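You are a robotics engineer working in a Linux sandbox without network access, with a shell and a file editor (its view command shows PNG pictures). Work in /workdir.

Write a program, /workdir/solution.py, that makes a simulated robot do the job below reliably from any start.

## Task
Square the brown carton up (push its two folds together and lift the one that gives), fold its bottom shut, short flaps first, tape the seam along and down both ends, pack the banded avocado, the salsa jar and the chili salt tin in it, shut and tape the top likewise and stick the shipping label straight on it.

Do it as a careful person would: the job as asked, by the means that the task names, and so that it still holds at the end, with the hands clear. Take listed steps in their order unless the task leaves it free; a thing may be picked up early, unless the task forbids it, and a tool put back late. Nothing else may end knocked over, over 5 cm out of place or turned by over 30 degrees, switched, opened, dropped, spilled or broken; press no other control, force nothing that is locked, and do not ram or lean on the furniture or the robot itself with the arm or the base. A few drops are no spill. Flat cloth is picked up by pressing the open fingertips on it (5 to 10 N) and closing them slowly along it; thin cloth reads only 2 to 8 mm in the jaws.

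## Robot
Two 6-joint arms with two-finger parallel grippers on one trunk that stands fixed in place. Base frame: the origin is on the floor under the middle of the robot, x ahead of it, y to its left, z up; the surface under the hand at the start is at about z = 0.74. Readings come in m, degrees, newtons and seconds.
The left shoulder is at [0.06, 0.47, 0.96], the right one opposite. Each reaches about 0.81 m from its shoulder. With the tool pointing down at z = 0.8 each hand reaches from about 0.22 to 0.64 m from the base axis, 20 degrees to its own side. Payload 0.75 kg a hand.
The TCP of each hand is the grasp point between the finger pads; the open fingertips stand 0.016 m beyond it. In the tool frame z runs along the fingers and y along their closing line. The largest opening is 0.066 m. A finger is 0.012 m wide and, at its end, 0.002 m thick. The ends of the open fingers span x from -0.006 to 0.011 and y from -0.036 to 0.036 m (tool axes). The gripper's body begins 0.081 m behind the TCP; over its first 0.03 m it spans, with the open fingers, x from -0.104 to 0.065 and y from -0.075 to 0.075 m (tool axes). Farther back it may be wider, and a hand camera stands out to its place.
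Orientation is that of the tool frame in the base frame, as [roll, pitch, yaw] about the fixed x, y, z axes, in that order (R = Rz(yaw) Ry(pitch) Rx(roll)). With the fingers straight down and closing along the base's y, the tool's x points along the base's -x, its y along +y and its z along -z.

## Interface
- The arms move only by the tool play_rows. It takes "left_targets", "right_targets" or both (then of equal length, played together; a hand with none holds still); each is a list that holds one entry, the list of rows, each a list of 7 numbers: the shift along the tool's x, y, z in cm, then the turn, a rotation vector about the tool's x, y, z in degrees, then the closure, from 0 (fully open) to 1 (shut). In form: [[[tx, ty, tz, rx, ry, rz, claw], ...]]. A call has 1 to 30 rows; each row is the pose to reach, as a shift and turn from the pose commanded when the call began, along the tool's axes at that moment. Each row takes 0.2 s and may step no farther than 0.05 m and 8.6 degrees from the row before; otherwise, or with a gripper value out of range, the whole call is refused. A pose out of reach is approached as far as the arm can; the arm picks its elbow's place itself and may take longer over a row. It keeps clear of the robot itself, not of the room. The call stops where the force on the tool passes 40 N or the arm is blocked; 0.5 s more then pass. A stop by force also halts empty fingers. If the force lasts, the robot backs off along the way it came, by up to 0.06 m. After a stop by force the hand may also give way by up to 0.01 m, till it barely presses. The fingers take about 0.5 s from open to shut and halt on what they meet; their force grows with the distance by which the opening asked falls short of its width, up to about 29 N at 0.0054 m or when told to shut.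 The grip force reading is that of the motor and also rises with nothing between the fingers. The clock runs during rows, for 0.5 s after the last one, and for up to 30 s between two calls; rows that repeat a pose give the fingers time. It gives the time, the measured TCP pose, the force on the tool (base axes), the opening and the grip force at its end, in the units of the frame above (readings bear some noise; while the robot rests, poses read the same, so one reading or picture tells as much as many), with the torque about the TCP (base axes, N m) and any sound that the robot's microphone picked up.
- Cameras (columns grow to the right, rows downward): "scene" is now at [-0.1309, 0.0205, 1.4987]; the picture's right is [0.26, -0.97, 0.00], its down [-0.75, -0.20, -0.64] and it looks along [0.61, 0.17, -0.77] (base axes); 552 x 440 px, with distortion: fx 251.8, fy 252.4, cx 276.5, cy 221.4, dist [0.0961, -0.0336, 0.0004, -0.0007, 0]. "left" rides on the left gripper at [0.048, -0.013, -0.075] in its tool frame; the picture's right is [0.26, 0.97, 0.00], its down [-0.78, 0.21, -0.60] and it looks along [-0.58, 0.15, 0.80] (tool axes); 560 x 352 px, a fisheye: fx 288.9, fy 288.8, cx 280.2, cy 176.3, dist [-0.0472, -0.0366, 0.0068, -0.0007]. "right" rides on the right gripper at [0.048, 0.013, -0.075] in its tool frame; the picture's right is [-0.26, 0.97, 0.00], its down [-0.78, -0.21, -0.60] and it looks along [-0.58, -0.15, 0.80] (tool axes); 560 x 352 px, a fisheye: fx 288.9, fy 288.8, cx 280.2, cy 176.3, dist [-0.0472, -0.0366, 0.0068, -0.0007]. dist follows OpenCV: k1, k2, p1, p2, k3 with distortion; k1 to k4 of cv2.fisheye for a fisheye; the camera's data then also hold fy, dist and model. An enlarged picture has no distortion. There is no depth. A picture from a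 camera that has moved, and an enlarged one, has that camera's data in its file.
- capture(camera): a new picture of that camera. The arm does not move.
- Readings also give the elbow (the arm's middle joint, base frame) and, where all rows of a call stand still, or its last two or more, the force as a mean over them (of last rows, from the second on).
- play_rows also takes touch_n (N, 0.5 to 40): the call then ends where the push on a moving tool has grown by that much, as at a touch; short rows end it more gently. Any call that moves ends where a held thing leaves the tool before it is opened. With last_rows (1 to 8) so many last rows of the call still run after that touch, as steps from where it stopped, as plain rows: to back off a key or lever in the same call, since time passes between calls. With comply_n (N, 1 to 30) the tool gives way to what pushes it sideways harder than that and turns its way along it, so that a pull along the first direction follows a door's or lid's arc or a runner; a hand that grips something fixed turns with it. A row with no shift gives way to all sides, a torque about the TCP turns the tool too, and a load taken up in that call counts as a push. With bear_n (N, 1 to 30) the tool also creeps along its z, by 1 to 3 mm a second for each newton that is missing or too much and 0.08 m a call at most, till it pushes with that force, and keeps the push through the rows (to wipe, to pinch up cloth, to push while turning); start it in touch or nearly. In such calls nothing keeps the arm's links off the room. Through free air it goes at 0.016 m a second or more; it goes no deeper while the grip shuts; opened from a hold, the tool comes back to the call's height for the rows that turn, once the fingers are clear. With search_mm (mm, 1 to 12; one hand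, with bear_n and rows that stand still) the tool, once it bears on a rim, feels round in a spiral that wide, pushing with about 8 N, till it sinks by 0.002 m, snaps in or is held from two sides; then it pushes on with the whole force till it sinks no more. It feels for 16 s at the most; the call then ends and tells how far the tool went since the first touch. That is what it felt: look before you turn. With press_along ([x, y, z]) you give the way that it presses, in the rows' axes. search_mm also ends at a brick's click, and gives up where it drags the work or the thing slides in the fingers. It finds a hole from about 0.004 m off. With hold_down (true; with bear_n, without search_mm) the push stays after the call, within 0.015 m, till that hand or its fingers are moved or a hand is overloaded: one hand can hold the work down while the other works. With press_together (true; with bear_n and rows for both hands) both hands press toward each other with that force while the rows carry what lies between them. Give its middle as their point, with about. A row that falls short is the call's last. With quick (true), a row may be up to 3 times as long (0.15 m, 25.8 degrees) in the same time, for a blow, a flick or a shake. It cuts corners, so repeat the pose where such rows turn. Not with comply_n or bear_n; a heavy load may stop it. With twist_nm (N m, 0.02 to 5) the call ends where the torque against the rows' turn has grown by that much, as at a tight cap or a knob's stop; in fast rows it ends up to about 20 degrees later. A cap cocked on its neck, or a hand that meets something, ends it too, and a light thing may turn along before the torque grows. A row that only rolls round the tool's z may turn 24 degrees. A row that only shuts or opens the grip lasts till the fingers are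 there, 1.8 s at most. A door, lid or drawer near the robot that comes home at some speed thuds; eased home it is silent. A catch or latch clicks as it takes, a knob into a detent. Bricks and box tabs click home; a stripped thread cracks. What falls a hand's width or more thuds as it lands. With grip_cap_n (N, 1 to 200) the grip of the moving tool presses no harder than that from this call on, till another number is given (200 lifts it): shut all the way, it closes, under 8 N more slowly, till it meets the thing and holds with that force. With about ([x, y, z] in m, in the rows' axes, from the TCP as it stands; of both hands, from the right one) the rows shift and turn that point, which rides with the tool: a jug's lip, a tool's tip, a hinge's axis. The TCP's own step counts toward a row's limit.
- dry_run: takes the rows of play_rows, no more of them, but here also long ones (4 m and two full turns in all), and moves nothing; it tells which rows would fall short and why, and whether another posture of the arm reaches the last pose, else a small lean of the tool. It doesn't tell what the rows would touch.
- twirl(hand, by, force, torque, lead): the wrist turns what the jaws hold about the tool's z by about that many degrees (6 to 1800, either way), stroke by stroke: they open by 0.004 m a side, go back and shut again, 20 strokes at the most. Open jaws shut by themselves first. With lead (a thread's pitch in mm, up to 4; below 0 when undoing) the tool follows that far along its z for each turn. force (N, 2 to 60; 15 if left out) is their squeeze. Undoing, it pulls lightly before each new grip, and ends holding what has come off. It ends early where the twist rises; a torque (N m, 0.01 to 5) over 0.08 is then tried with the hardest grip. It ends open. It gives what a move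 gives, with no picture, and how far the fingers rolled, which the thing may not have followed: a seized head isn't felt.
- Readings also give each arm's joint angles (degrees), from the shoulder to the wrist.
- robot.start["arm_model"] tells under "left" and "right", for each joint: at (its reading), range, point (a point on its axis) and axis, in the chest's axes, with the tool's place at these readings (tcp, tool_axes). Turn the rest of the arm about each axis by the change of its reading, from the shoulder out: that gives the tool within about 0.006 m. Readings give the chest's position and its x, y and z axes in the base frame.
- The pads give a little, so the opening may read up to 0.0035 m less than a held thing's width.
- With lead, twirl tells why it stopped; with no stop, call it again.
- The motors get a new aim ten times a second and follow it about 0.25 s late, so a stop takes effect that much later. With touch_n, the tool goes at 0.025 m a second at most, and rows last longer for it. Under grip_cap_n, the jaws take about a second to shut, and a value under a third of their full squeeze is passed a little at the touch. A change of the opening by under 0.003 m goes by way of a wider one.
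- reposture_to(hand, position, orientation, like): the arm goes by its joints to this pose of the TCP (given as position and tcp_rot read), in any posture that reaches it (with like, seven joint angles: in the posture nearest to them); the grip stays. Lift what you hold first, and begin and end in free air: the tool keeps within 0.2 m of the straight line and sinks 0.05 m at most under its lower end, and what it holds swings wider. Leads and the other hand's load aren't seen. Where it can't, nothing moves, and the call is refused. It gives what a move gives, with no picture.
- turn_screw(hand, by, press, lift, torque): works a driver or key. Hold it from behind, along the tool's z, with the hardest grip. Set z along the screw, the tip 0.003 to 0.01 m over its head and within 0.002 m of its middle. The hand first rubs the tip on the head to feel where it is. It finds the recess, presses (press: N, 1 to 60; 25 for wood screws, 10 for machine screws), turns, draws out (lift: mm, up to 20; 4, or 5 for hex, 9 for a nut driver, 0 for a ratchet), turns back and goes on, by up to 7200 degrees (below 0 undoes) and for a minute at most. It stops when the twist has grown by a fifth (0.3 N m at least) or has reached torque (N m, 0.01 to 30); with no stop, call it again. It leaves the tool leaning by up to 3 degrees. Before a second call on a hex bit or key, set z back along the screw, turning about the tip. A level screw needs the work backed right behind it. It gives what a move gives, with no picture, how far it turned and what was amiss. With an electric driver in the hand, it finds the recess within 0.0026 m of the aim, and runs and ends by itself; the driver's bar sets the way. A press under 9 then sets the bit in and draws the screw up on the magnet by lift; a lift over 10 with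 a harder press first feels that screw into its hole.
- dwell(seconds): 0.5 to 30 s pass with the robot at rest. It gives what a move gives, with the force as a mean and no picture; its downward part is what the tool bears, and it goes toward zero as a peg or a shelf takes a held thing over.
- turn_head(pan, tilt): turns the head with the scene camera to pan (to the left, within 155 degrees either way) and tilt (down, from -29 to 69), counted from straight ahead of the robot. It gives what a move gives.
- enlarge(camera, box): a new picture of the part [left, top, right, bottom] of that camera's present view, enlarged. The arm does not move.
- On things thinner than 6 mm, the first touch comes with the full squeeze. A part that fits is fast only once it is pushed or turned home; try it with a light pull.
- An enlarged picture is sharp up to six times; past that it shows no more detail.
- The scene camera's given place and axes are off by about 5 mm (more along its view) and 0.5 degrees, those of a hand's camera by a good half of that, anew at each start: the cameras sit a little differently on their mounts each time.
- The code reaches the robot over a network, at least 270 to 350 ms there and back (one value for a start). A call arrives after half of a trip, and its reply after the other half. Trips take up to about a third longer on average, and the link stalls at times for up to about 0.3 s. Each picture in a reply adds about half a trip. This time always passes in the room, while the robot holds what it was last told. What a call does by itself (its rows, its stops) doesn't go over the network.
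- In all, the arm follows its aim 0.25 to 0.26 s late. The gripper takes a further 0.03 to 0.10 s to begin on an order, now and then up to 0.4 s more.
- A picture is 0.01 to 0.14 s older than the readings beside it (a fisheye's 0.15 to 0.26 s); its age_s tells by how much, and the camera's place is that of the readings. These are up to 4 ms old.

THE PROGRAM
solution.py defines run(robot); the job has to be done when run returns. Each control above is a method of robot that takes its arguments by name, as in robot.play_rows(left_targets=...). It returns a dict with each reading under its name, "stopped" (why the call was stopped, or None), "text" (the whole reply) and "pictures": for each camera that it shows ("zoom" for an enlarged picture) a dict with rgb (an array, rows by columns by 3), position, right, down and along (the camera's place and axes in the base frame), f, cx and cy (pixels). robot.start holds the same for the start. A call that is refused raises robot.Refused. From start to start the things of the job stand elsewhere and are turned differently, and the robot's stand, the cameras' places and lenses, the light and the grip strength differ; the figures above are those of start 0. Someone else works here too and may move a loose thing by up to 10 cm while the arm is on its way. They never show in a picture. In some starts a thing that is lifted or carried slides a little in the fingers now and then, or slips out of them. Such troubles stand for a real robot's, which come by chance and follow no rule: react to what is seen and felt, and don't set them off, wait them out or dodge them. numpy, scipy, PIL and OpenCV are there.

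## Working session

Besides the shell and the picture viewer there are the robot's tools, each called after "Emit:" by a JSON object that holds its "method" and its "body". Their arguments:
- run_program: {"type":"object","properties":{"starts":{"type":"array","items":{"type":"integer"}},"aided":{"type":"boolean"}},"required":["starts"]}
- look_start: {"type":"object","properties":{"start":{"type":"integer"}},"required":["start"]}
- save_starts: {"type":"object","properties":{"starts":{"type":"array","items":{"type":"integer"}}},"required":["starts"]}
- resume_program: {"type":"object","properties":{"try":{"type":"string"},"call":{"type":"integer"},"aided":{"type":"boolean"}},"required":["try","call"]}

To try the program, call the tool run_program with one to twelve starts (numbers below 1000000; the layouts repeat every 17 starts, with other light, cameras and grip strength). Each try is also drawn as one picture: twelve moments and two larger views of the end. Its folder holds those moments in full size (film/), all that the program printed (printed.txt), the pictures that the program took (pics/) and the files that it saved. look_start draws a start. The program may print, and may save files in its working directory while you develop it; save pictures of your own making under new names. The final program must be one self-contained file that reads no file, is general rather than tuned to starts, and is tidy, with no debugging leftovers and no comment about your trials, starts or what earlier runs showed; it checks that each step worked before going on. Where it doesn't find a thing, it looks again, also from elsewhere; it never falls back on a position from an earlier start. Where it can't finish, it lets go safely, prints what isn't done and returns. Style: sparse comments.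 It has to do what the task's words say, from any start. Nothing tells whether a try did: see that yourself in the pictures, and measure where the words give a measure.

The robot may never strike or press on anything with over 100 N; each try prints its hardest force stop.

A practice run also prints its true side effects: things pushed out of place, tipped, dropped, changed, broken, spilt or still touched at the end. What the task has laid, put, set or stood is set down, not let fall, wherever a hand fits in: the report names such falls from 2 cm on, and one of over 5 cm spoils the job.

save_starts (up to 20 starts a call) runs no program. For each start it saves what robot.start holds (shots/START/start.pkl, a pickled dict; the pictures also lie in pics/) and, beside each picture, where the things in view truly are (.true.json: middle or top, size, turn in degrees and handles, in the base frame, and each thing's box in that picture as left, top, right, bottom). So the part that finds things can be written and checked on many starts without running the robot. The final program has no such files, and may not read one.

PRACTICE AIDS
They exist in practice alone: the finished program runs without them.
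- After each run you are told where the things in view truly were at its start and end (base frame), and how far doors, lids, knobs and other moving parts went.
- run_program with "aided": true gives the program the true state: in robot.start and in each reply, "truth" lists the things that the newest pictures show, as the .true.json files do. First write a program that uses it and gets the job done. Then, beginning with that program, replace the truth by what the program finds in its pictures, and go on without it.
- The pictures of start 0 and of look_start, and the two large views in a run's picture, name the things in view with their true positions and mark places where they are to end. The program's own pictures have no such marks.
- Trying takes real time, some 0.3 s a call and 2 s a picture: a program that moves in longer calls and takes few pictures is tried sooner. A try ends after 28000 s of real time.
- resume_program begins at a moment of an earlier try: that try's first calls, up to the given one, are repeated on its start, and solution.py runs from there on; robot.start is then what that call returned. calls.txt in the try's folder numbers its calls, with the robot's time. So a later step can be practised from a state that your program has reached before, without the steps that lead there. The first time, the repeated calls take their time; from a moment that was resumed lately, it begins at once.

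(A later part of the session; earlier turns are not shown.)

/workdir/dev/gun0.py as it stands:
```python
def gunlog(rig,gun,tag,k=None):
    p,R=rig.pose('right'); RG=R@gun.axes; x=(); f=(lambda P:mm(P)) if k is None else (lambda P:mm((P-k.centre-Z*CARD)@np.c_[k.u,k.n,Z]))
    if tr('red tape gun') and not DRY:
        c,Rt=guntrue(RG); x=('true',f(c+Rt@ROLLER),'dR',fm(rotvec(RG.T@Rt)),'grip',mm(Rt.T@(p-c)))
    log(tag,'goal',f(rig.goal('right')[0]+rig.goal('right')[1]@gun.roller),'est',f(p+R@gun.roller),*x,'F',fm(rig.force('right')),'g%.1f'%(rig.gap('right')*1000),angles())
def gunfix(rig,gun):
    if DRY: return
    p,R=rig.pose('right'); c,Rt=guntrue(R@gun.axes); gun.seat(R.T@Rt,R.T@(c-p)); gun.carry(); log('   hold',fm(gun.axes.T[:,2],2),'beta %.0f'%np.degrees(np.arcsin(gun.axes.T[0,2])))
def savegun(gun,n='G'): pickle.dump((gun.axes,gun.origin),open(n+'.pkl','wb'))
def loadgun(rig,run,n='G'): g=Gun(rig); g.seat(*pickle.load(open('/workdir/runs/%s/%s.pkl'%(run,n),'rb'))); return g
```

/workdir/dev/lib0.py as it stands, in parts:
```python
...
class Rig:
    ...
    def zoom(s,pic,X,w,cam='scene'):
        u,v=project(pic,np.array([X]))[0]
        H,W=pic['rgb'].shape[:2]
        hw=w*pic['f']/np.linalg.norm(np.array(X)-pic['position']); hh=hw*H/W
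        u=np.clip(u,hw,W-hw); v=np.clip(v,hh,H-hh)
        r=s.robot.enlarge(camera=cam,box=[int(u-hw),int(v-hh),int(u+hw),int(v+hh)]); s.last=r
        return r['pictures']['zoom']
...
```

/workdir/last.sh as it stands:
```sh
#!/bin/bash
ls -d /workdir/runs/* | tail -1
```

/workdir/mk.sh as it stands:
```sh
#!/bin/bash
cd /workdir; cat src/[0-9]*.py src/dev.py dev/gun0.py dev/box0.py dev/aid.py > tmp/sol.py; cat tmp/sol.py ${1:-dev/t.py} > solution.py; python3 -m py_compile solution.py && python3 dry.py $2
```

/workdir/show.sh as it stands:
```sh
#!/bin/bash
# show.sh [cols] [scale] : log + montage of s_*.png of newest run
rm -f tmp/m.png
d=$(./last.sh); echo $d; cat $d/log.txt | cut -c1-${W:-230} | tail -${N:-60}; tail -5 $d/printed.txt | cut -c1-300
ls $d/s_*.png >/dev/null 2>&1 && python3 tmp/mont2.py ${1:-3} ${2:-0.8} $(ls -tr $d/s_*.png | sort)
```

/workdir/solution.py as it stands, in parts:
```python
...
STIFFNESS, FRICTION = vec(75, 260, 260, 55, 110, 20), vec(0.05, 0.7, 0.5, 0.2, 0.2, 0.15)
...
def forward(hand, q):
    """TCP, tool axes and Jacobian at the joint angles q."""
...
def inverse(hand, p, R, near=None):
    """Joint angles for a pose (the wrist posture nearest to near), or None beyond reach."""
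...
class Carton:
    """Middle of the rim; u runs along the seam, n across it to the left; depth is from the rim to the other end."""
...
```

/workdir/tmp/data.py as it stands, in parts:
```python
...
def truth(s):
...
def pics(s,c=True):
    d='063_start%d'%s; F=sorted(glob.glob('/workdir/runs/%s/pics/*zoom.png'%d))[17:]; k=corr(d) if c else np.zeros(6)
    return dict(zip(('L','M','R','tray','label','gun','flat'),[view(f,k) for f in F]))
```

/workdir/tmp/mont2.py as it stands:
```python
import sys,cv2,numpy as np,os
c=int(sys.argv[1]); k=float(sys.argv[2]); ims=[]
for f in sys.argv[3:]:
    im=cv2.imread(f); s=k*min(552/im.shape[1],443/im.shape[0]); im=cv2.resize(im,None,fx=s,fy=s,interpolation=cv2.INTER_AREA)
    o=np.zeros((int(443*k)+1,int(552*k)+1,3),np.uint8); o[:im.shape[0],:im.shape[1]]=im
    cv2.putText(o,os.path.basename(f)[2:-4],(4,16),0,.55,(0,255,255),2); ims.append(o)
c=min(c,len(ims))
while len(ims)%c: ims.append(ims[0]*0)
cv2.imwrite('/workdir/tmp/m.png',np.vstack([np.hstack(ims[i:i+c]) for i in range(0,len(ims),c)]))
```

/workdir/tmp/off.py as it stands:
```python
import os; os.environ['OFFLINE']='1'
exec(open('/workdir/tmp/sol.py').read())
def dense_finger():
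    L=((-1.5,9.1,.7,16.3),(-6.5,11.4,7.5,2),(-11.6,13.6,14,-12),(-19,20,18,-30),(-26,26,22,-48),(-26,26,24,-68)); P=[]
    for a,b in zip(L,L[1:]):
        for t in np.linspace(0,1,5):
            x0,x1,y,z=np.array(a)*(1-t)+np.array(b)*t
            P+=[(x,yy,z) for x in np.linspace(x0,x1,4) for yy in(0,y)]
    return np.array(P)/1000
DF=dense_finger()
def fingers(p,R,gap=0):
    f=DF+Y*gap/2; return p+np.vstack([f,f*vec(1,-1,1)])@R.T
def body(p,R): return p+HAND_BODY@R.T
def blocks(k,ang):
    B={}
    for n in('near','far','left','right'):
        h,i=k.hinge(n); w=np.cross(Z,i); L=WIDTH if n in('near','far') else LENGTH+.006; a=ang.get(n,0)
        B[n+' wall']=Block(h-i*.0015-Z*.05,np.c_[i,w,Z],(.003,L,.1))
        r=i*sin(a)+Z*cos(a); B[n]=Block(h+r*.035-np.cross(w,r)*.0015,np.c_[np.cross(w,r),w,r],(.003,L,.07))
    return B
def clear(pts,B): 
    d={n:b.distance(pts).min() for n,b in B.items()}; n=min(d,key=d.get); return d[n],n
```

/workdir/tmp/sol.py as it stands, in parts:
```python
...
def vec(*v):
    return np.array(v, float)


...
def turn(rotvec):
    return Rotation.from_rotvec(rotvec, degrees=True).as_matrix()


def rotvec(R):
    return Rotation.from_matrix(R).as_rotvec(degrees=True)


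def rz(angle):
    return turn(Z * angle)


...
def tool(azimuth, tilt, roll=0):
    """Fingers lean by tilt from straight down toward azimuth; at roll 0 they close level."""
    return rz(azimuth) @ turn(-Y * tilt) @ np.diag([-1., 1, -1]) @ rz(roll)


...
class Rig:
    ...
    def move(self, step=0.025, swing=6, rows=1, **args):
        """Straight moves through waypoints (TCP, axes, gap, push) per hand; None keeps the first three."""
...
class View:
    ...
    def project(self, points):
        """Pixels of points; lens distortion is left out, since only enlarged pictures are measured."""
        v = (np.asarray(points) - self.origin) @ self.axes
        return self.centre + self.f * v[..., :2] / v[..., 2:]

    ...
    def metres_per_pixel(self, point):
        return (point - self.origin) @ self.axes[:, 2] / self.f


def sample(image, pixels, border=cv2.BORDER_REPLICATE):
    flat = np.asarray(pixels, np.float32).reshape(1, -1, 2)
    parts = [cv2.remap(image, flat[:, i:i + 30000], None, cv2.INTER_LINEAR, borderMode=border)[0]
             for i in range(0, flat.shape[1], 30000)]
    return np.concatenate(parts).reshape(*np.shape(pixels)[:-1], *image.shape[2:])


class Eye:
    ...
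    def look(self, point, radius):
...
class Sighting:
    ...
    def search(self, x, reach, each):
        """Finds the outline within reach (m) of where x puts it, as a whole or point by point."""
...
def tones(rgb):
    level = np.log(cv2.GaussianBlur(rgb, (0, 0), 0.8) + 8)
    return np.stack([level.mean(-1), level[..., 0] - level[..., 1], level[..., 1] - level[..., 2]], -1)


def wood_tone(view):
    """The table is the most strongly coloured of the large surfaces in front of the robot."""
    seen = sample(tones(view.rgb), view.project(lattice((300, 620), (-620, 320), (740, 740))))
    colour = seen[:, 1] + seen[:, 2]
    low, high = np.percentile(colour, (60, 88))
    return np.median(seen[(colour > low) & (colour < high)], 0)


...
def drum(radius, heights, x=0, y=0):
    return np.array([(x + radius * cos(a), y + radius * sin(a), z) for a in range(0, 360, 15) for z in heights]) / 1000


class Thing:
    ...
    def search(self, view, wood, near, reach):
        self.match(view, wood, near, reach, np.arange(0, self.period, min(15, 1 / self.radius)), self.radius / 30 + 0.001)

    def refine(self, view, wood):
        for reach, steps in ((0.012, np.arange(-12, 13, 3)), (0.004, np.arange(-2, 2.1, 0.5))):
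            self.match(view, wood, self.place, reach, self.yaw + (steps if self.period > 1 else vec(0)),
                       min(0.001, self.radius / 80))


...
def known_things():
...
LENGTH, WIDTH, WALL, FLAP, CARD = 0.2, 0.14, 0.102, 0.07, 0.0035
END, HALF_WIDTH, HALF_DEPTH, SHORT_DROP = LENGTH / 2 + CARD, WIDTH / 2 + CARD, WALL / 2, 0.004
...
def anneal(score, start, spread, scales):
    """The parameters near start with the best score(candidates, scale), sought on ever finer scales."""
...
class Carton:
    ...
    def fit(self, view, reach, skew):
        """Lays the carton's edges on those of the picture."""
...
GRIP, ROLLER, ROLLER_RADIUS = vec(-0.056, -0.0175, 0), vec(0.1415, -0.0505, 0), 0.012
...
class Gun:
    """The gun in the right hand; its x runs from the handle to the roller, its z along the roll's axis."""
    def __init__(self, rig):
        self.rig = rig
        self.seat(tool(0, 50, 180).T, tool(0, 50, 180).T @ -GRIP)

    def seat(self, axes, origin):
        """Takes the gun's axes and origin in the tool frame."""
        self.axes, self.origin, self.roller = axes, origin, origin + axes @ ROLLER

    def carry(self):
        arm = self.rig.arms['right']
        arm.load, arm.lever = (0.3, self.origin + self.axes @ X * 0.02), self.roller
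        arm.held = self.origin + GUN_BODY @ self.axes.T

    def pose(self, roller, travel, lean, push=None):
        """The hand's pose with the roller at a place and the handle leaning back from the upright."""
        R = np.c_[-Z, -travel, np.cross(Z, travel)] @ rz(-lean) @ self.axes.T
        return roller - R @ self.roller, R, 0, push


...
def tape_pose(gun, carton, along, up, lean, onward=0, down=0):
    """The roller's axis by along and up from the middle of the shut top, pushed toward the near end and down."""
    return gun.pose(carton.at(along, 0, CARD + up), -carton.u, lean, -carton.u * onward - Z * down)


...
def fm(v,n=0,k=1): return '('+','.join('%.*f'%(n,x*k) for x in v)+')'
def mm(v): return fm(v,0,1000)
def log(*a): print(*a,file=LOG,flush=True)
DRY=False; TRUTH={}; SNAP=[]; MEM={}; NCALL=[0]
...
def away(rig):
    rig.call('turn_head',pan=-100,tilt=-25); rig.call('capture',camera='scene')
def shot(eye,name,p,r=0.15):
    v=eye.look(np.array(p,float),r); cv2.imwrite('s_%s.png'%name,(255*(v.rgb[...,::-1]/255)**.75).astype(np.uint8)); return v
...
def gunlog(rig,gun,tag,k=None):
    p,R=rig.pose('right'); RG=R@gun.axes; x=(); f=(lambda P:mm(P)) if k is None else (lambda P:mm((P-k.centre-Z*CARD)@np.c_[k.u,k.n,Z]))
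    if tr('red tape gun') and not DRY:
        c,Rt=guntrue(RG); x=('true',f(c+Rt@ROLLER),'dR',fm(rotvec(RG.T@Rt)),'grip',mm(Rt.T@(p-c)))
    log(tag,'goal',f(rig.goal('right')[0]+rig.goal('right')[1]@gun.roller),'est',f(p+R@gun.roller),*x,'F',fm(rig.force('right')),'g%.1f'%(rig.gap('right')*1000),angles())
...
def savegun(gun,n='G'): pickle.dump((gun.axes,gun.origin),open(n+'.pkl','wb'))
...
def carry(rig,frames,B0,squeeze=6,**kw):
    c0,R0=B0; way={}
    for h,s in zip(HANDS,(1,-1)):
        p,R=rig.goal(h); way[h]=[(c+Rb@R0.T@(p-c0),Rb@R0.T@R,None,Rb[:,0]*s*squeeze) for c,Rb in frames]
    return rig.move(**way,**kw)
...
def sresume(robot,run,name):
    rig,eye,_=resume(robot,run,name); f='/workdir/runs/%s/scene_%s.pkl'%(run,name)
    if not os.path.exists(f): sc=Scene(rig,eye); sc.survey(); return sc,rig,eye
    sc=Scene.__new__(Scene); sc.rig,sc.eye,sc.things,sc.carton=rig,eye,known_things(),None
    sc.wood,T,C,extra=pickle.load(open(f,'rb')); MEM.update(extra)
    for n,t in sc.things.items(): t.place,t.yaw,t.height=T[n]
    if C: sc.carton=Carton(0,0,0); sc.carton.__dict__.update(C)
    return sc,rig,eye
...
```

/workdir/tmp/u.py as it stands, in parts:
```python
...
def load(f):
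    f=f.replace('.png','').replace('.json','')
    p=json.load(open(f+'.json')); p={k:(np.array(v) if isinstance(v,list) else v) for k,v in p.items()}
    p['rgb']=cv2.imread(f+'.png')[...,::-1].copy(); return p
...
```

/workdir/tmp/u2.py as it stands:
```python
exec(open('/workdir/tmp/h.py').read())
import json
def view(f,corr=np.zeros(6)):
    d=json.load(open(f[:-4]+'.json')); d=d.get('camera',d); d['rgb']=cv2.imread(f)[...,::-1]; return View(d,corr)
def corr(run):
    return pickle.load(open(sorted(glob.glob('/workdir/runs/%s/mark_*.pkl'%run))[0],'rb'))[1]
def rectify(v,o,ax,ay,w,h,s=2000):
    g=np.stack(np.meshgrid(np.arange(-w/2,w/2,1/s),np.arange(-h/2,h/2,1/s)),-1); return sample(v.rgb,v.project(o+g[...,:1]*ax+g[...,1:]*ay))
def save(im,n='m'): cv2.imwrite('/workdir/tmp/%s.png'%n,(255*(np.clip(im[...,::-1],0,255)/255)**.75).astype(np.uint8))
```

View /workdir/tmp/m.png

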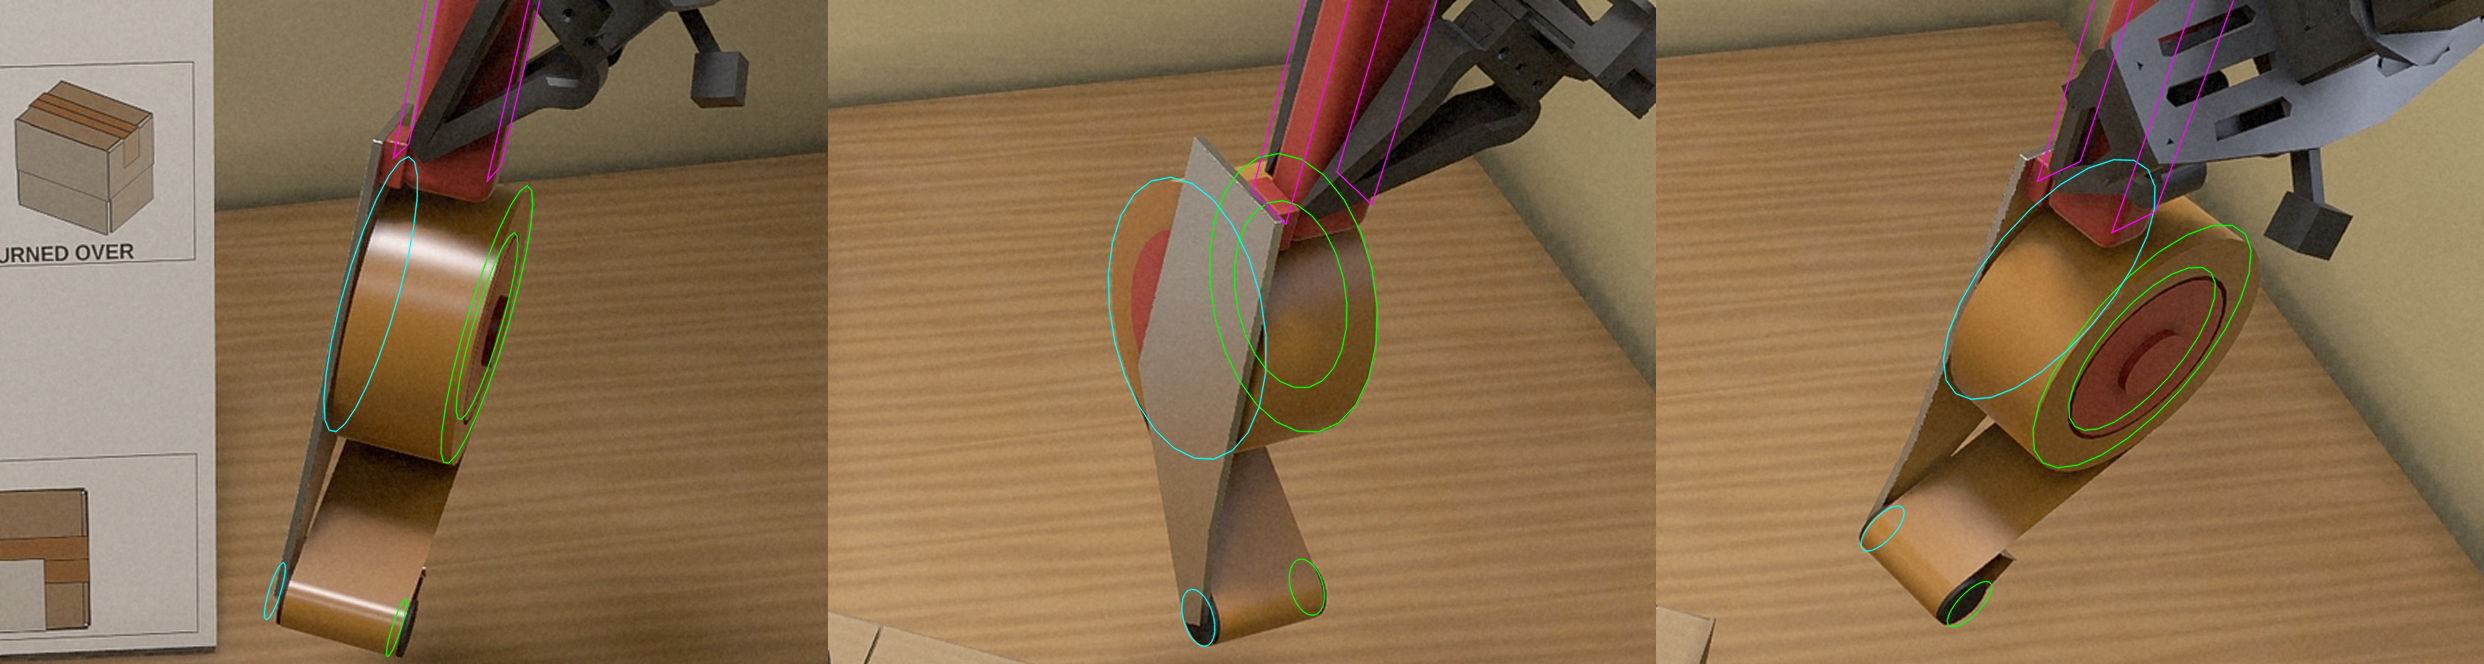

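```bash
cd /workdir; python3 - <<'E'
s=open('src/65_tape.py').read()
s=s.replace('''        self.seat(tool(0, 50, 180).T, tool(0, 50, 180).T @ -GRIP)
''','''        self.seat(tool(0, 52, 180).T, tool(0, 52, 180).T @ -(GRIP - Z * 0.005))
''')
s=s.replace('''    def pose(self, roller''','''    def fit(self, view):
        """Finds the gun's seat in the fingers from its red hub and the dark end of its roller."""
        p, R = self.rig.pose('right')
        tone, size, grip = tones(view.rgb), view.metres_per_pixel(p), -self.axes.T @ self.origin
        marks = ((tone[..., 1], 0.25, 37, (33.5, 7.5), 25), (-tone[..., 0], 0.4, 12, (141.5, -50.5), 27))

        def score(tried, scale):
            turns, total = Rotation.from_rotvec(tried[:, :3], degrees=True).as_matrix(), 0
            for image, step, radius, centre, height in marks:
                image, rings = cv2.GaussianBlur(image, (0, 0), 0.5 * scale / size), []
                for r in (max(1, radius - 1500 * scale), radius + 1500 * scale):
                    local = (drum(r, (height,), *centre) - grip) @ turns.transpose(0, 2, 1) + tried[:, None, 3:]
                    rings.append(sample(image, view.project(p + local @ (R @ self.axes).T)))
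                total = total + np.tanh((rings[0] - rings[1]) / step).mean(1) / 2
            return total

        x, value = anneal(score, np.zeros(6), vec(0.7, 5, 0.5, 0.008, 0.001, 0.004),
                          (0.006, 0.005, 0.004, 0.003, 0.002, 0.0015, 0.0015))
        axes = self.axes @ turn(x[:3])
        self.seat(axes, self.axes @ x[3:] - axes @ grip)
        return value

    def pose(self, roller''')
open('src/65_tape.py','w').write(s)
E
./mk.sh >/dev/null; cat > tmp/g2.py <<'E'
import os,time; os.environ['OFFLINE']='1'
exec(open('tmp/sol.py').read())
out=[]
for n in 'eaf':
    d,corr,wood,p,R,(c,G)=pickle.load(open('runs/067_start0/g_%s.pkl'%n,'rb')); v=View(d,corr)
    class Rg: pose=lambda s,h:(p,R)
    g=Gun(Rg()); t=time.time(); s=g.fit(v); c1,G1=p+R@g.origin,R@g.axes
    print(n,'%.2f'%s,'t%.1f'%(time.time()-t),'roller-true',mm(c1+G1@ROLLER-c-G@ROLLER),'grip',mm(-g.axes.T@g.origin),'ax',fm(g.axes.T[:,2],2),'roller',mm(g.roller))
    im=np.ascontiguousarray((255*(v.rgb/255)**.75).astype(np.uint8)[...,::-1]); S=1.2; im=cv2.resize(im,None,fx=S,fy=S,interpolation=cv2.INTER_CUBIC)
    def pl(P,col,closed=True): cv2.polylines(im,[np.int32((v.project(c1+P@G1.T)+.5)*S*16-8)],closed,col,1,cv2.LINE_AA,4)
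    pl(drum(55,(25,),33.5,7.5),(0,255,0)); pl(drum(37,(25,),33.5,7.5),(0,255,0)); pl(drum(55,(-23,),33.5,7.5),(255,255,0)); pl(drum(12,(27,),141.5,-50.5),(0,255,0)); pl(drum(12,(-25,),141.5,-50.5),(255,255,0))
    out.append(im[100:,100:560])
cv2.imwrite('tmp/m.png',np.hstack(out))
E
python3 tmp/g2.py
```

```text
e 0.85 t0.2 roller-true (5,3,4) grip (-51,-18,-8) ax (0.79,-0.00,-0.62) roller (125,33,147)
a 0.40 t0.2 roller-true (-2,-2,5) grip (-51,-17,-6) ax (0.78,-0.00,-0.62) roller (124,35,147)
f 0.39 t0.2 roller-true (-1,-3,3) grip (-51,-18,-5) ax (0.78,0.01,-0.62) roller (124,34,147)
```

View /workdir/tmp/m.png

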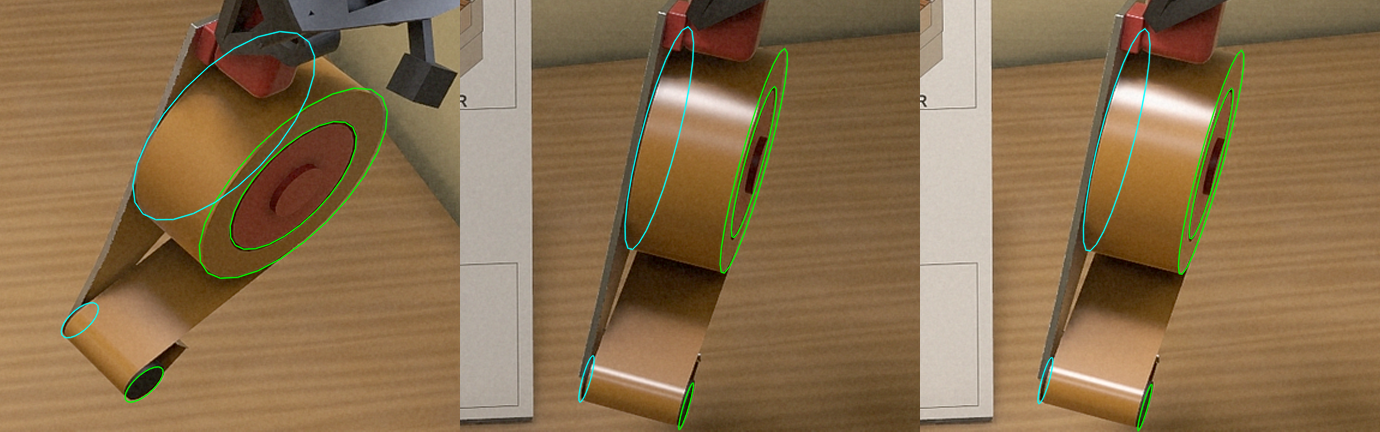

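```bash
cd /workdir; cat tmp/data.py tmp/c3.py; sed -n '/^def run/,$p' runs/031_start0/solution.py; sed -n '/^def run/,$p' runs/032_start0/solution.py;  sed -n '/^def run/,$p' runs/061_start0/solution.py
```

```text
exec(open('/workdir/tmp/u2.py').read())
def truth(s):
    T={}
    for f in glob.glob('/workdir/shots/%d/pics/*.true.json'%(s%17)): T.update({t['name']:t for t in json.load(open(f))['things']})
    for d in ('030_start%d'%(s%17),'063_start%d'%(s%17+17)):
        for f in glob.glob('/workdir/runs/%s/mark_*.pkl'%d): T={**pickle.load(open(f,'rb'))[5],**T} if len(pickle.load(open(f,'rb')))>5 else T
    G={5:(.497,-.593,16),6:(.447,-.459,16),7:(.427,-.574,16)}
    if s%17 in G: g=G[s%17]; T['red tape gun']=dict(centre=[g[0],g[1],.769],yaw=g[2])
    if 'brown carton' not in T and 'brown carton inside' in T:
        t=T['brown carton inside']; T['brown carton']=dict(centre=vec(*t['top'][:2],.742)+rz(t['yaw'])[:,1]*.045,yaw=t['yaw'])
    return T
def pics(s,c=True):
    d='063_start%d'%s; F=sorted(glob.glob('/workdir/runs/%s/pics/*zoom.png'%d))[17:]; k=corr(d) if c else np.zeros(6)
    return dict(zip(('L','M','R','tray','label','gun','flat'),[view(f,k) for f in F]))
exec(open('/workdir/tmp/data.py').read())
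import time
N={'flat carton':('M','flat','brown carton',.15),'tray':('L','tray','goods tray',.2),'avocado':('L','tray','banded avocado',.25),'jar':('L','tray','salsa jar',.25),'tin':('L','tray','chili salt tin',.25),'label':('L','label','shipping label',.2),'tape gun':('R','gun','red tape gun',.2)}
C={'L':vec(.45,.17),'M':vec(.45,-.17),'R':vec(.45,-.48)}
for s in range(17,26):
    T=truth(s); P=pics(s,False); t0=time.time()
    wide=view(sorted(glob.glob('/workdir/runs/063_start%d/pics/*zoom.png'%s))[16]); wood=wood_tone(wide); o=[]
    for n,th in known_things().items():
        a,b,tn,r=N[n]; th.search(P[a],wood,C[a],r); s0=th.score; th.refine(P.get(b,P[a]),wood)
        c=vec(*T[tn]['centre']); y=T[tn]['yaw']
        if n=='flat carton': c=c+rz(y)[:,0]*.07
        if n=='avocado': c=c-rz(y)[:,0]*.0055
        if n=='label': y+=90
        o.append('%s%s%+.0f %.2f/%.2f'%(n[:3],mm((th.place-c)[:2]),wrap(th.yaw-y,th.period),s0,th.score))
    print(s,fm(wood,0,100),*o,'%.1fs'%(time.time()-t0))
def run(robot):
    rig,eye,_=resume(robot,'030_start0','cal')
    C=tr('brown carton'); c=vec(*C['centre'][:2],TABLE); yaw=C['yaw']; u=rz(yaw)[:,0]
    RL,RR=tool(yaw,21),tool(yaw+180,35,90); a,b=c-0.1*u,c+0.24*u
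    eye.look(c,.35)
    rig.reposture('left',*at_tip(a-.02*u+Z*.12,RL)[:2]); rig.reposture('right',*at_tip(b+.015*u+Z*.12,RR)[:2])
    rig.move(left=at_tip(a-.017*u+Z*.04,RL),right=at_tip(b+.015*u+Z*.05,RR,.011))
    rig.move(left=at_tip(a-.017*u+Z*.014,RL),right=at_tip(b+.015*u+Z*.016,RR),step=.01); brief(rig,'lo')
    log(rig.feel('right',-Z,2,.03),rig.feel('left',-Z,2,.03)); brief(rig,'down')
    rig.shift('left',u*.012,step=.004); rig.move(left=(rig.pose('left')[0],None,None,-Z*20)); brief(rig,'anchor')
    log(rig.feel('right',-u,4,.08,step=.012,lag=.02)); 
    P=rig.goal('right')[0]; brief(rig,'in')
    rig.move(right=(None,None,None,-Z*2-u*14)); brief(rig,'push')
    shot(eye,'0l',a,.06); shot(eye,'0r',b,.06); eye.look(c,.35)
    p=rig.pose('right')[0]; P=P+u*((p-P)@u)
    for h in (.0,.005,.010,.02):
        rig.move(right=(P+Z*h,None,None,-u*14+Z*1),step=.003); brief(rig,'lift')
    if tr('brown carton left wall')['now']<4 and 0: return
    H=P-u*.14; p,R=rig.goal('left'); L=p+R@HEEL
    for w in (15,30,45,60,72,82):
        r=u*cos(w)+Z*sin(w); d=unit(u*.2+r*.14); F=np.interp(w,(15,45,90),(13,11,7))
        s=u*np.interp(w,(30,72),(0,.06)); R=tool(yaw,max(21,w-38))
        rig.move(right=(H+r*.14+s,None,None,-d*F-r*2),left=(L+s-R@HEEL,R,None,-Z*20 if w<40 else -Z*5+u*7),step=.008); brief(rig,w)
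    shot(eye,'a',c+Z*.08,.25); MEM.update(H=H+s,u=u,c=c); pickle.dump(MEM,open('H.pkl','wb')); mark('w82',rig,eye)
    away(rig)
def run(robot):
    rig,eye,_=resume(robot,'031_start0','w82'); M=pickle.load(open('/workdir/runs/031_start0/H.pkl','rb')); u,c=M['u'],M['c']
    eye.look(c,.35); brief(rig,'go')
    P=rig.pose('right')[0]; H=P-Z*.14
    rig.move(right=(P,None,None,-Z*14-u*5),rows=3); brief(rig,'press')
    rig.shift('left',-u*.01+Z*.005); brief(rig,'off')
    rig.shift('left',[-u*.03+Z*.12][0]); rig.shift('left',-u*.15+Z*.08); brief(rig,'off')
    for w in (100,110,120,130):
        r=u*cos(w)+Z*sin(w); t=-u*sin(w)+Z*cos(w)
        rig.move(right=(H+r*.14,None,None,-r*np.interp(w,(90,130),(14,8))+t*5),step=.008); brief(rig,w)
    shot(eye,'a',c+Z*.08,.25)
    for w in (120,110,100,90,80):
        r=u*cos(w)+Z*sin(w); t=-u*sin(w)+Z*cos(w)
        rig.move(right=(H+r*.142,None,None,-r*1),step=.008); brief(rig,w)
    rig.shift('right',u*.03+Z*.05); brief(rig,'free')
    rig.call('dwell',seconds=10); shot(eye,'b',c+Z*.08,.25); brief(rig,'10s')
    mark('sq',rig,eye)
    away(rig)
def run(robot):
    rig,eye,_=resume(robot,'059_start0','taped'); k=stood(eye); place=vec(.41,-.19,0)
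    way,gap=lay_on_side(rig,k,place); shot(eye,'0',k.at(0,0,-.09),.17); brief(rig,gap,['right']); handshot(rig,'right','0h')
    for i in(2,4,6):
        rig.move(right=way[i-1:i+1],step=.015,swing=4); shot(eye,'%d'%i,place+Z*.84,.2); brief(rig,i,['right'])
    rig.move(right=way[7],step=.015,swing=4); rig.shift('right',-Z*.012,step=.004); shot(eye,'7',place+Z*.84,.2); brief(rig,'dn',['right'])
    rig.move(right=(None,None,.02),rows=4); rig.shift('right',-Y*.05,step=.01); rig.ceiling=.9; rig.rise('right')
    c,yaw=lying(eye,place); mark('side',rig,eye)
    stand_up(rig,c,yaw,WORK,HALF_DEPTH+CARD); rig.ceiling=.93; rig.park('right'); shot(eye,'8',WORK+Z*.84,.2); stood(eye); mark('upright',rig,eye)
    away(rig)
```

```bash
cd /workdir; cat > tmp/c6.py <<'E'
exec(open('/workdir/tmp/data.py').read())
N={'flat carton':('M','flat','brown carton',.15),'tray':('L','tray','goods tray',.2),'avocado':('L','tray','banded avocado',.25),'jar':('L','tray','salsa jar',.25),'tin':('L','tray','chili salt tin',.25),'label':('L','label','shipping label',.2),'tape gun':('R','gun','red tape gun',.2)}
C={'L':vec(.45,.17),'M':vec(.45,-.17),'R':vec(.45,-.48)}
for s in range(17,26):
    T=truth(s); P=pics(s,True)
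    wide=view(sorted(glob.glob('/workdir/runs/063_start%d/pics/*zoom.png'%s))[16]); wood=wood_tone(wide); A=[];B=[]
    for n,th in known_things().items():
        a,b,tn,r=N[n]; th.search(P[a],wood,C[a],r); th.refine(P.get(b,P[a]),wood)
        c=vec(*T[tn]['centre']); y=T[tn]['yaw']
        if n=='flat carton': c=c+rz(y)[:,0]*.07
        if n=='avocado': c=c-rz(y)[:,0]*.0055
        A.append(th.place); B.append(vec(*c[:2],th.height))
    A,B=np.array(A),np.array(B); o=P['M'].origin; W=vec(.41,-.17,.84)
    def f(x):
        Q=B+x[:3]+np.cross(np.radians(x[3:]),B-W); d=Q-o; Q=o+d*(A[:,2:]-o[2])/d[:,2:]
        return np.r_[((Q-A)[:,:2]/.001).ravel(),x[3:]/.3]
    r=least_squares(f,np.zeros(6),x_scale=[.001]*3+[.1]*3); cov=np.linalg.inv(r.jac.T@r.jac)
    print(s,'delta',mm(r.x[:3]),'sd',mm(np.diag(cov)[:3]**.5),'rot',fm(r.x[3:],1),'rms %.1f'%np.sqrt((r.fun**2).mean()),'corr',mm(corr('063_start%d'%s)[3:]))
E
python3 tmp/c6.py
```

```text
17 delta (7,-1,2) sd (1,1,1) rot (0.1,-0.1,0.1) rms 0.7 corr (-1,-1,-2)
18 delta (13,6,-4) sd (1,1,1) rot (-0.1,-0.1,0.5) rms 0.8 corr (-1,2,1)
19 delta (3,-1,-1) sd (1,1,1) rot (0.3,-0.0,-0.0) rms 0.8 corr (-4,1,5)
20 delta (4,-0,-3) sd (1,1,1) rot (0.1,-0.2,0.2) rms 0.8 corr (0,1,-2)
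21 delta (-3,-1,-1) sd (1,1,1) rot (-0.2,0.1,0.3) rms 0.9 corr (-1,0,-3)
22 delta (2,-2,2) sd (1,1,2) rot (0.1,-0.0,0.1) rms 0.8 corr (1,1,-4)
23 delta (4,1,-3) sd (1,1,1) rot (-0.0,0.0,0.3) rms 0.5 corr (0,3,1)
24 delta (2,4,-1) sd (1,1,2) rot (-0.1,-0.2,0.4) rms 0.9 corr (1,-0,-5)
25 delta (6,-1,-4) sd (1,1,1) rot (-0.0,-0.3,0.4) rms 0.7 corr (-6,2,1)
```

```bash
cd /workdir; cat > dev/t.py <<'E'
def run(robot):
    sc,rig,eye=sresume(robot,'067_start0','over'); k=sc.carton; gun=Gun(rig)
    def fit(n):
        p,R=rig.pose('right'); v=shot(eye,n,p+R@(gun.origin+gun.axes@X*.07),.11); g=copy.copy(gun); s=0 if DRY else g.fit(v)
        log('   fit %.2f'%s,mm((p+R@g.roller-k.centre-Z*CARD)@np.c_[k.u,k.n,Z]),fm(rotvec(gun.axes.T@g.axes))); return g
    gun=fit('00'); gun.carry(); savegun(gun)
    r,F=ROLLER_RADIUS,8; wall=END+r
    for i,w in enumerate([(wall+.02,-.062,15),(wall+.004,-.062,15),(wall,-.052,15,F),(wall,-.03,15,F),(wall,-.004,15,F),(wall-.002,r+.002,15,2),(END-.008,r+.003,12),(END-.01,r,12,0,F),(.07,r,9,1,F),(.04,r,6,1,F),(-.01,r,0,1,F)]):
        rig.move(right=tape_pose(gun,k,*w),step=.008,swing=4); 
        if i>1: fit('%02d'%i)
        eye.look(k.centre+Z*.05,.3); gunlog(rig,gun,'%d'%i,k)
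    away(rig)
E
./mk.sh dev/t.py
```

```text
calls 621
```

Emit:
{"method": "resume_program", "body": {"try": "067_start0", "call": 587, "aided": true}}

```text
start 0: the program ran to its end; ended at 1165 s after 34 calls; force stops 0; side effects: gk carton back top is still touched; gk carton front top is still touched; gk gun is still touched; picture: runs/068_start0/film.png
truly, at the start (base frame, m): brown carton middle [0.363, -0.065, 0.742], turned -89.0 degrees; banded avocado middle [0.316, 0.183, 0.772], turned -86.0 degrees; brown carton inside top [0.318, -0.066, 0.813], turned -89.0 degrees; salsa jar middle [0.383, 0.24, 0.778], turned -86.0 degrees; chili salt tin middle [0.388, 0.15, 0.761], turned -86.0 degrees; shipping label middle [0.534, 0.18, 0.815], turned -113.0 degrees; brown carton left wall middle [0.362, -0.035, 0.748], turned to 2.0 degrees (shut 90.0, open 0.0); brown carton left bottom flap middle [0.279, -0.037, 0.748], turned to 0.0 degrees (shut 90.0, open 0.0); brown carton front bottom flap middle [0.276, -0.067, 0.742], turned to 0.0 degrees (shut 90.0, open 0.0); brown carton left top flap middle [0.444, -0.033, 0.748], turned to 0.0 degrees (shut 90.0, open 0.0); brown carton front top flap middle [0.449, -0.063, 0.742], turned to 0.0 degrees (shut 90.0, open 0.0); brown carton back wall middle [0.366, -0.205, 0.751], turned to 178.0 degrees (shut 90.0, open 0.0); brown carton back bottom flap middle [0.279, -0.207, 0.751], turned to 0.0 degrees (shut 90.0, open 0.0); brown carton back top flap middle [0.452, -0.203, 0.751], turned to 0.0 degrees (shut 90.0, open 0.0); goods tray middle [0.352, 0.193, 0.746], turned -86.0 degrees; label feeder middle [0.558, 0.17, 0.777], turned -113.0 degrees
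truly, at the end (base frame, m): brown carton middle [0.429, -0.111, 0.792], turned -31.0 degrees; shipping label middle [0.534, 0.18, 0.815], turned -113.0 degrees; brown carton left top flap middle [0.336, -0.139, 0.839], turned to 90.0 degrees (shut 90.0, open 0.0); brown carton left wall middle [0.305, -0.121, 0.792], turned to 89.6 degrees (shut 90.0, open 0.0); brown carton front top flap middle [0.411, -0.142, 0.843], turned to 90.3 degrees (shut 90.0, open 0.0); brown carton back top flap middle [0.374, -0.204, 0.843], turned to 90.3 degrees (shut 90.0, open 0.0); red tape gun middle [0.413, -0.211, 0.991], turned -127.0 degrees; brown carton back wall middle [0.356, -0.235, 0.792], turned to 90.4 degrees (shut 90.0, open 0.0); brown carton right top flap middle [0.449, -0.207, 0.839], turned to 90.0 degrees (shut 90.0, open 0.0); goods tray middle [0.351, 0.193, 0.746], turned -86.0 degrees; label feeder middle [0.558, 0.17, 0.777], turned -113.0 degrees; carton leaflet middle [0.775, -0.037, 0.873], turned -96.0 degrees
truly, parts that move: brown carton left wall turns from 90 (shut) to 0 (open) degrees: 2 at the start, 2 to 89.6 on the way, 89.6 at the end; brown carton left bottom flap turns from 90 (shut) to 0 (open) degrees: 0 at the start, 0 to 0 on the way, 0 at the end; brown carton front bottom flap turns from 90 (shut) to 0 (open) degrees: 0 at the start, 0 to 0 on the way, 0 at the end; brown carton left top flap turns from 90 (shut) to 0 (open) degrees: 0 at the start, 0 to 90 on the way, 90 at the end; brown carton front top flap turns from 90 (shut) to 0 (open) degrees: 0 at the start, 0 to 90.3 on the way, 90.3 at the end; brown carton back wall turns from 90 (shut) to 0 (open) degrees: 178 at the start, 90.4 to 178 on the way, 90.4 at the end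; brown carton back bottom flap turns from 90 (shut) to 0 (open) degrees: 0 at the start, 0 to 0 on the way, 0 at the end; brown carton back top flap turns from 90 (shut) to 0 (open) degrees: 0 at the start, 0 to 90.3 on the way, 90.3 at the end
```

```bash
cd /workdir; W=112 ./show.sh 5 0.7
```

```text
/workdir/runs/068_start0
   fit 0.41 (142,-1,43) (1,-1,-0)
0 goal (136,-0,-62) est (136,-0,-61) true (132,-0,-64) dR (-0,1,-0) grip (-56,-15,-6) F (2,0,0) g21.8 C(429,-111
1 goal (120,-0,-62) est (117,-2,-67) true (114,-4,-70) dR (-2,1,0) grip (-55,-15,-7) F (17,1,-6) g21.8 C(429,-11
   #593 heard: rip
   fit 0.21 (103,-46,-57) (-1,-13,0)
2 goal (116,-0,-52) est (101,-2,-58) true (110,5,-68) dR (4,2,4) grip (-56,-14,-6) F (14,-0,-7) g22.2 C(429,-111
   #596 heard: rip, snap, rip
   fit 0.26 (95,51,-33) (0,12,-0)
3 goal (116,-0,-30) est (98,3,-34) true (108,2,-44) dR (-1,1,5) grip (-56,-14,-6) F (7,-2,-11) g22.4 C(429,-111,
   #599 heard: rip
   fit 0.34 (102,3,8) (0,-1,-0)
4 goal (116,-0,-4) est (98,4,-7) true (108,4,-17) dR (-1,1,5) grip (-55,-14,-6) F (5,-2,-10) g22.4 C(429,-111,79
   fit 0.36 (99,2,11) (-0,0,-0)
5 goal (114,0,14) est (101,2,11) true (103,5,6) dR (2,1,1) grip (-55,-16,-5) F (6,1,-9) g21.8 C(429,-111,792) y-
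   fit 0.36 (97,-3,11) (0,0,-0)
6 goal (96,0,15) est (99,-3,12) true (99,-4,6) dR (-1,0,1) grip (-57,-15,-6) F (18,2,-2) g21.8 C(429,-111,792) y
   #608 heard: rip
   fit 0.27 (107,-8,-5) (0,3,-0)
7 goal (93,-0,12) est (108,-13,-2) true (111,-17,-8) dR (-3,0,2) grip (-57,-15,-6) F (3,-2,-1) g21.8 C(429,-111,
   fit 0.35 (97,-18,13) (1,-0,0)
8 goal (70,-0,12) est (94,-18,-5) true (108,-18,-14) dR (-2,1,6) grip (-57,-13,-6) F (18,-0,-3) g22.7 C(429,-111
   fit 0.31 (84,-28,10) (-0,-4,1)
9 goal (40,-0,12) est (82,-19,-3) true (109,-29,-12) dR (-7,-2,9) grip (-57,-12,-6) F (20,-1,-3) g24.6 C(429,-11
   #617 heard: snap
   fit 0.18 (-18,-11,14) (1,0,-0)
10 goal (-10,0,12) est (-17,-6,6) true (-24,-75,14) dR (-2,-19,-2) grip (-59,-16,-7) F (8,5,2) g22.0 C(429,-111,
```

View /workdir/tmp/m.png

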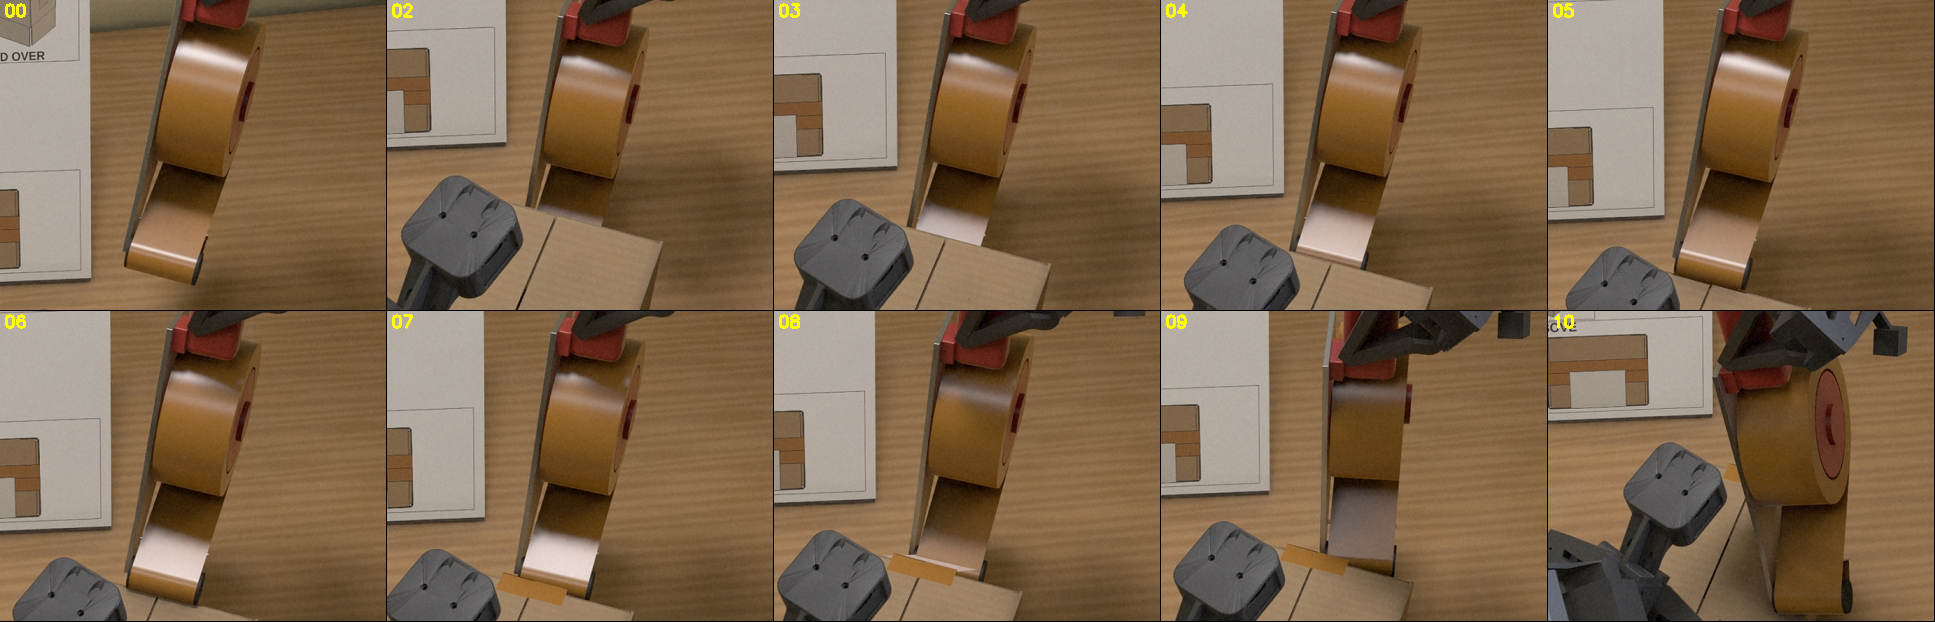

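```bash
cd /workdir; cut -c1-200 runs/031_start0/log.txt; cut -c1-200 runs/032_start0/log.txt; grep -n HEEL runs/031_start0/solution.py | head -2; cat > tmp/k1.py <<'E'
exec(open('tmp/off.py').read())
k=Carton(vec(.41,-.17,.843),-30,.103); gun=Gun(None)
for w in [(.116,-.05,15),(.09,.012,12),(0,.012,0),(-.074,.012,-35),(-.116,-.03,-66)]:
    p,R,*_=tape_pose(gun,k,*w); q=inverse('right',p,R); _,_,J=forward('right',q); r=R@gun.roller
    Jr=J[:3]+np.cross(J[3:].T,r).T; B=np.c_[k.u,k.n,Z]; C=B.T@Jr@np.diag(1/STIFFNESS)@Jr.T@B*1000
    fr=np.abs(B.T@Jr)@np.radians(FRICTION)*1000
    print(w,fm(q),'C mm/N',fm(C[0],2),fm(C[1],2),fm(C[2],2),'fric mm',fm(fr,1))
E
python3 tmp/k1.py
```

```text
lo l(361,53,752)e(0,1,-2)F(1,-0,3) r(368,-320,757)e(0,0,1)F(-7,-1,8) C(363,-65,742) y-89 t0 w=2
True True
down l(360,53,744)e(-1,1,-0)F(1,-0,10) r(366,-319,750)e(-2,1,1)F(5,0,-3) C(363,-65,742) y-89 t0 w=2
anchor l(367,46,744)e(1,1,-0)F(2,-3,25) r(365,-319,751)e(-2,1,1)F(4,1,-2) C(363,-65,742) y-89 t0 w=2
True
in l(367,47,744)e(1,2,-0)F(2,-1,26) r(369,-293,752)e(2,-1,2)F(8,-2,-5) C(364,-58,746) y-90 t2 w=2
push l(367,47,744)e(1,2,-0)F(2,-1,27) r(370,-292,754)e(3,0,4)F(-6,-15,8) C(364,-58,746) y-90 t1 w=2
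lift l(367,47,744)e(1,2,-0)F(0,-1,27) r(370,-292,754)e(3,1,4)F(-2,-15,-2) C(365,-58,746) y-90 t1 w=2
lift l(367,47,744)e(1,2,-0)F(0,0,28) r(369,-292,758)e(2,0,3)F(8,-11,-7) C(364,-58,747) y-90 t1 w=2
lift l(367,47,744)e(1,2,-0)F(1,-1,28) r(368,-292,762)e(1,1,2)F(6,-11,-8) C(364,-58,747) y-90 t1 w=4
lift l(367,47,744)e(1,2,-0)F(1,-0,26) r(368,-291,772)e(1,1,2)F(8,-12,-7) C(364,-58,748) y-90 t1 w=7
15 l(367,47,744)e(1,2,-0)F(1,-0,27) r(368,-287,786)e(1,0,0)F(-0,-13,-6) C(364,-58,746) y-90 t2 w=16
30 l(367,47,744)e(1,2,-0)F(1,-1,25) r(369,-273,822)e(3,0,2)F(-1,-13,-2) C(364,-58,745) y-90 t2 w=33
   #73 stops so far: 1, the hardest at 41 N stopped in row 3 (left hand): the force on the tool passed its limit at 41 N (the readings are from after the stop); the commanded pose is now the measured 
45 l(369,46,744)e(0,0,0)F(5,-4,3) r(369,-271,834)e(0,0,0)F(1,-2,4) C(366,-60,747) y-91 t1 w=35
   #74 stops so far: 1, the hardest at 41 N
60 l(366,3,746)e(-1,1,1)F(-5,14,2) r(368,-258,877)e(1,7,6)F(-0,-5,2) C(364,-103,744) y-90 t1 w=67
   #75 stops so far: 1, the hardest at 41 N
72 l(363,-16,746)e(-4,-1,1)F(2,3,2) r(365,-246,887)e(-2,9,4)F(-0,-3,1) C(361,-122,745) y-90 t2 w=80
   #76 stops so far: 1, the hardest at 41 N
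82 l(361,-19,749)e(-7,-5,3)F(1,1,2) r(364,-222,890)e(-2,10,2)F(-3,-4,6) C(359,-124,747) y-90 t3 w=92
MARK w82 call 77 t 110.2
   #78 stops so far: 1, the hardest at 41 N
go l(361,-19,749)e(-7,-5,3)F(1,1,2) r(364,-222,890)e(-2,10,2)F(-3,-4,6) C(359,-124,747) y-89 t3 w=92
press l(360,-19,748)e(-7,-5,2)F(1,1,2) r(364,-218,890)e(-0,5,-0)F(1,-0,16) C(359,-124,747) y-89 t3 w=94
off l(355,-15,755)e(-12,-11,4)F(6,-7,-7) r(364,-217,890)e(-0,5,-0)F(1,-1,16) C(358,-124,742) y-89 t0 w=91
off l(352,169,955)e(-12,-7,3)F(7,-5,-2) r(363,-217,890)e(-0,5,-0)F(2,-1,16) C(358,-124,742) y-89 t0 w=91
100 l(351,169,955)e(-13,-6,3)F(7,-4,-2) r(361,-191,888)e(-2,7,-0)F(-3,-2,10) C(358,-124,742) y-89 t0 w=102
110 l(351,169,955)e(-13,-6,3)F(6,-5,-2) r(360,-168,881)e(-2,7,-1)F(-4,-2,9) C(358,-124,742) y-89 t0 w=112
120 l(351,169,955)e(-13,-6,3)F(4,-3,-2) r(360,-147,870)e(-2,6,-1)F(-3,0,9) C(358,-124,742) y-89 t0 w=121
130 l(351,170,955)e(-13,-6,3)F(4,-3,-2) r(360,-133,851)e(-2,-1,-6)F(-6,-6,6) C(358,-137,742) y-90 t0 w=135
120 l(350,170,955)e(-13,-6,3)F(4,-2,-2) r(362,-149,873)e(-0,2,-0)F(7,6,-4) C(360,-125,742) y-89 t0 w=121
110 l(350,170,955)e(-14,-6,3)F(4,-3,-1) r(363,-172,883)e(-0,2,-1)F(7,5,-4) C(360,-125,742) y-89 t0 w=110
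100 l(350,170,955)e(-14,-6,3)F(3,-1,-2) r(362,-195,889)e(-1,3,-1)F(8,5,-4) C(360,-125,742) y-89 t0 w=101
90 l(350,170,955)e(-14,-6,4)F(4,-2,-2) r(363,-219,892)e(-1,3,0)F(8,4,-4) C(360,-125,742) y-89 t0 w=90
80 l(350,170,955)e(-14,-5,4)F(3,-2,-2) r(363,-244,891)e(-1,3,1)F(8,4,-2) C(360,-125,742) y-89 t0 w=83
free l(350,170,955)e(-14,-5,4)F(2,-2,-2) r(364,-273,941)e(-0,4,1)F(0,0,-7) C(360,-125,742) y-89 t0 w=83
10s l(350,170,955)e(-14,-5,4)F(2,-1,-2) r(366,-273,943)e(1,4,3)F(4,1,-3) C(360,-125,742) y-89 t0 w=83
MARK sq call 95 t 146.9
500:HEEL=vec(0.0091,0,0.0163)
519:    H=P-u*.14; p,R=rig.goal('left'); L=p+R@HEEL
(0.116, -0.05, 15) (9,32,68,41,69,-57) C mm/N (5.03,-1.75,-0.41) (-1.75,3.07,1.29) (-0.41,1.29,1.84) fric mm (6.5,5.4,9.1)
(0.09, 0.012, 12) (12,23,70,37,71,-51) C mm/N (5.12,-1.74,-0.48) (-1.74,2.78,1.19) (-0.48,1.19,1.77) fric mm (5.6,4.9,9.1)
(0, 0.012, 0) (30,2,96,24,50,-41) C mm/N (5.44,-1.12,-0.04) (-1.12,2.16,1.16) (-0.04,1.16,1.55) fric mm (4.9,5.9,9.5)
(-0.074, 0.012, -35) (77,-2,111,-53,51,32) C mm/N (4.75,-0.74,1.00) (-0.74,1.86,1.05) (1.00,1.05,1.88) fric mm (3.7,6.2,8.7)
(-0.116, -0.03, -66) (101,29,104,-76,78,56) C mm/N (3.40,-0.85,0.65) (-0.85,2.28,0.96) (0.65,0.96,2.42) fric mm (4.6,5.6,6.6)
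```

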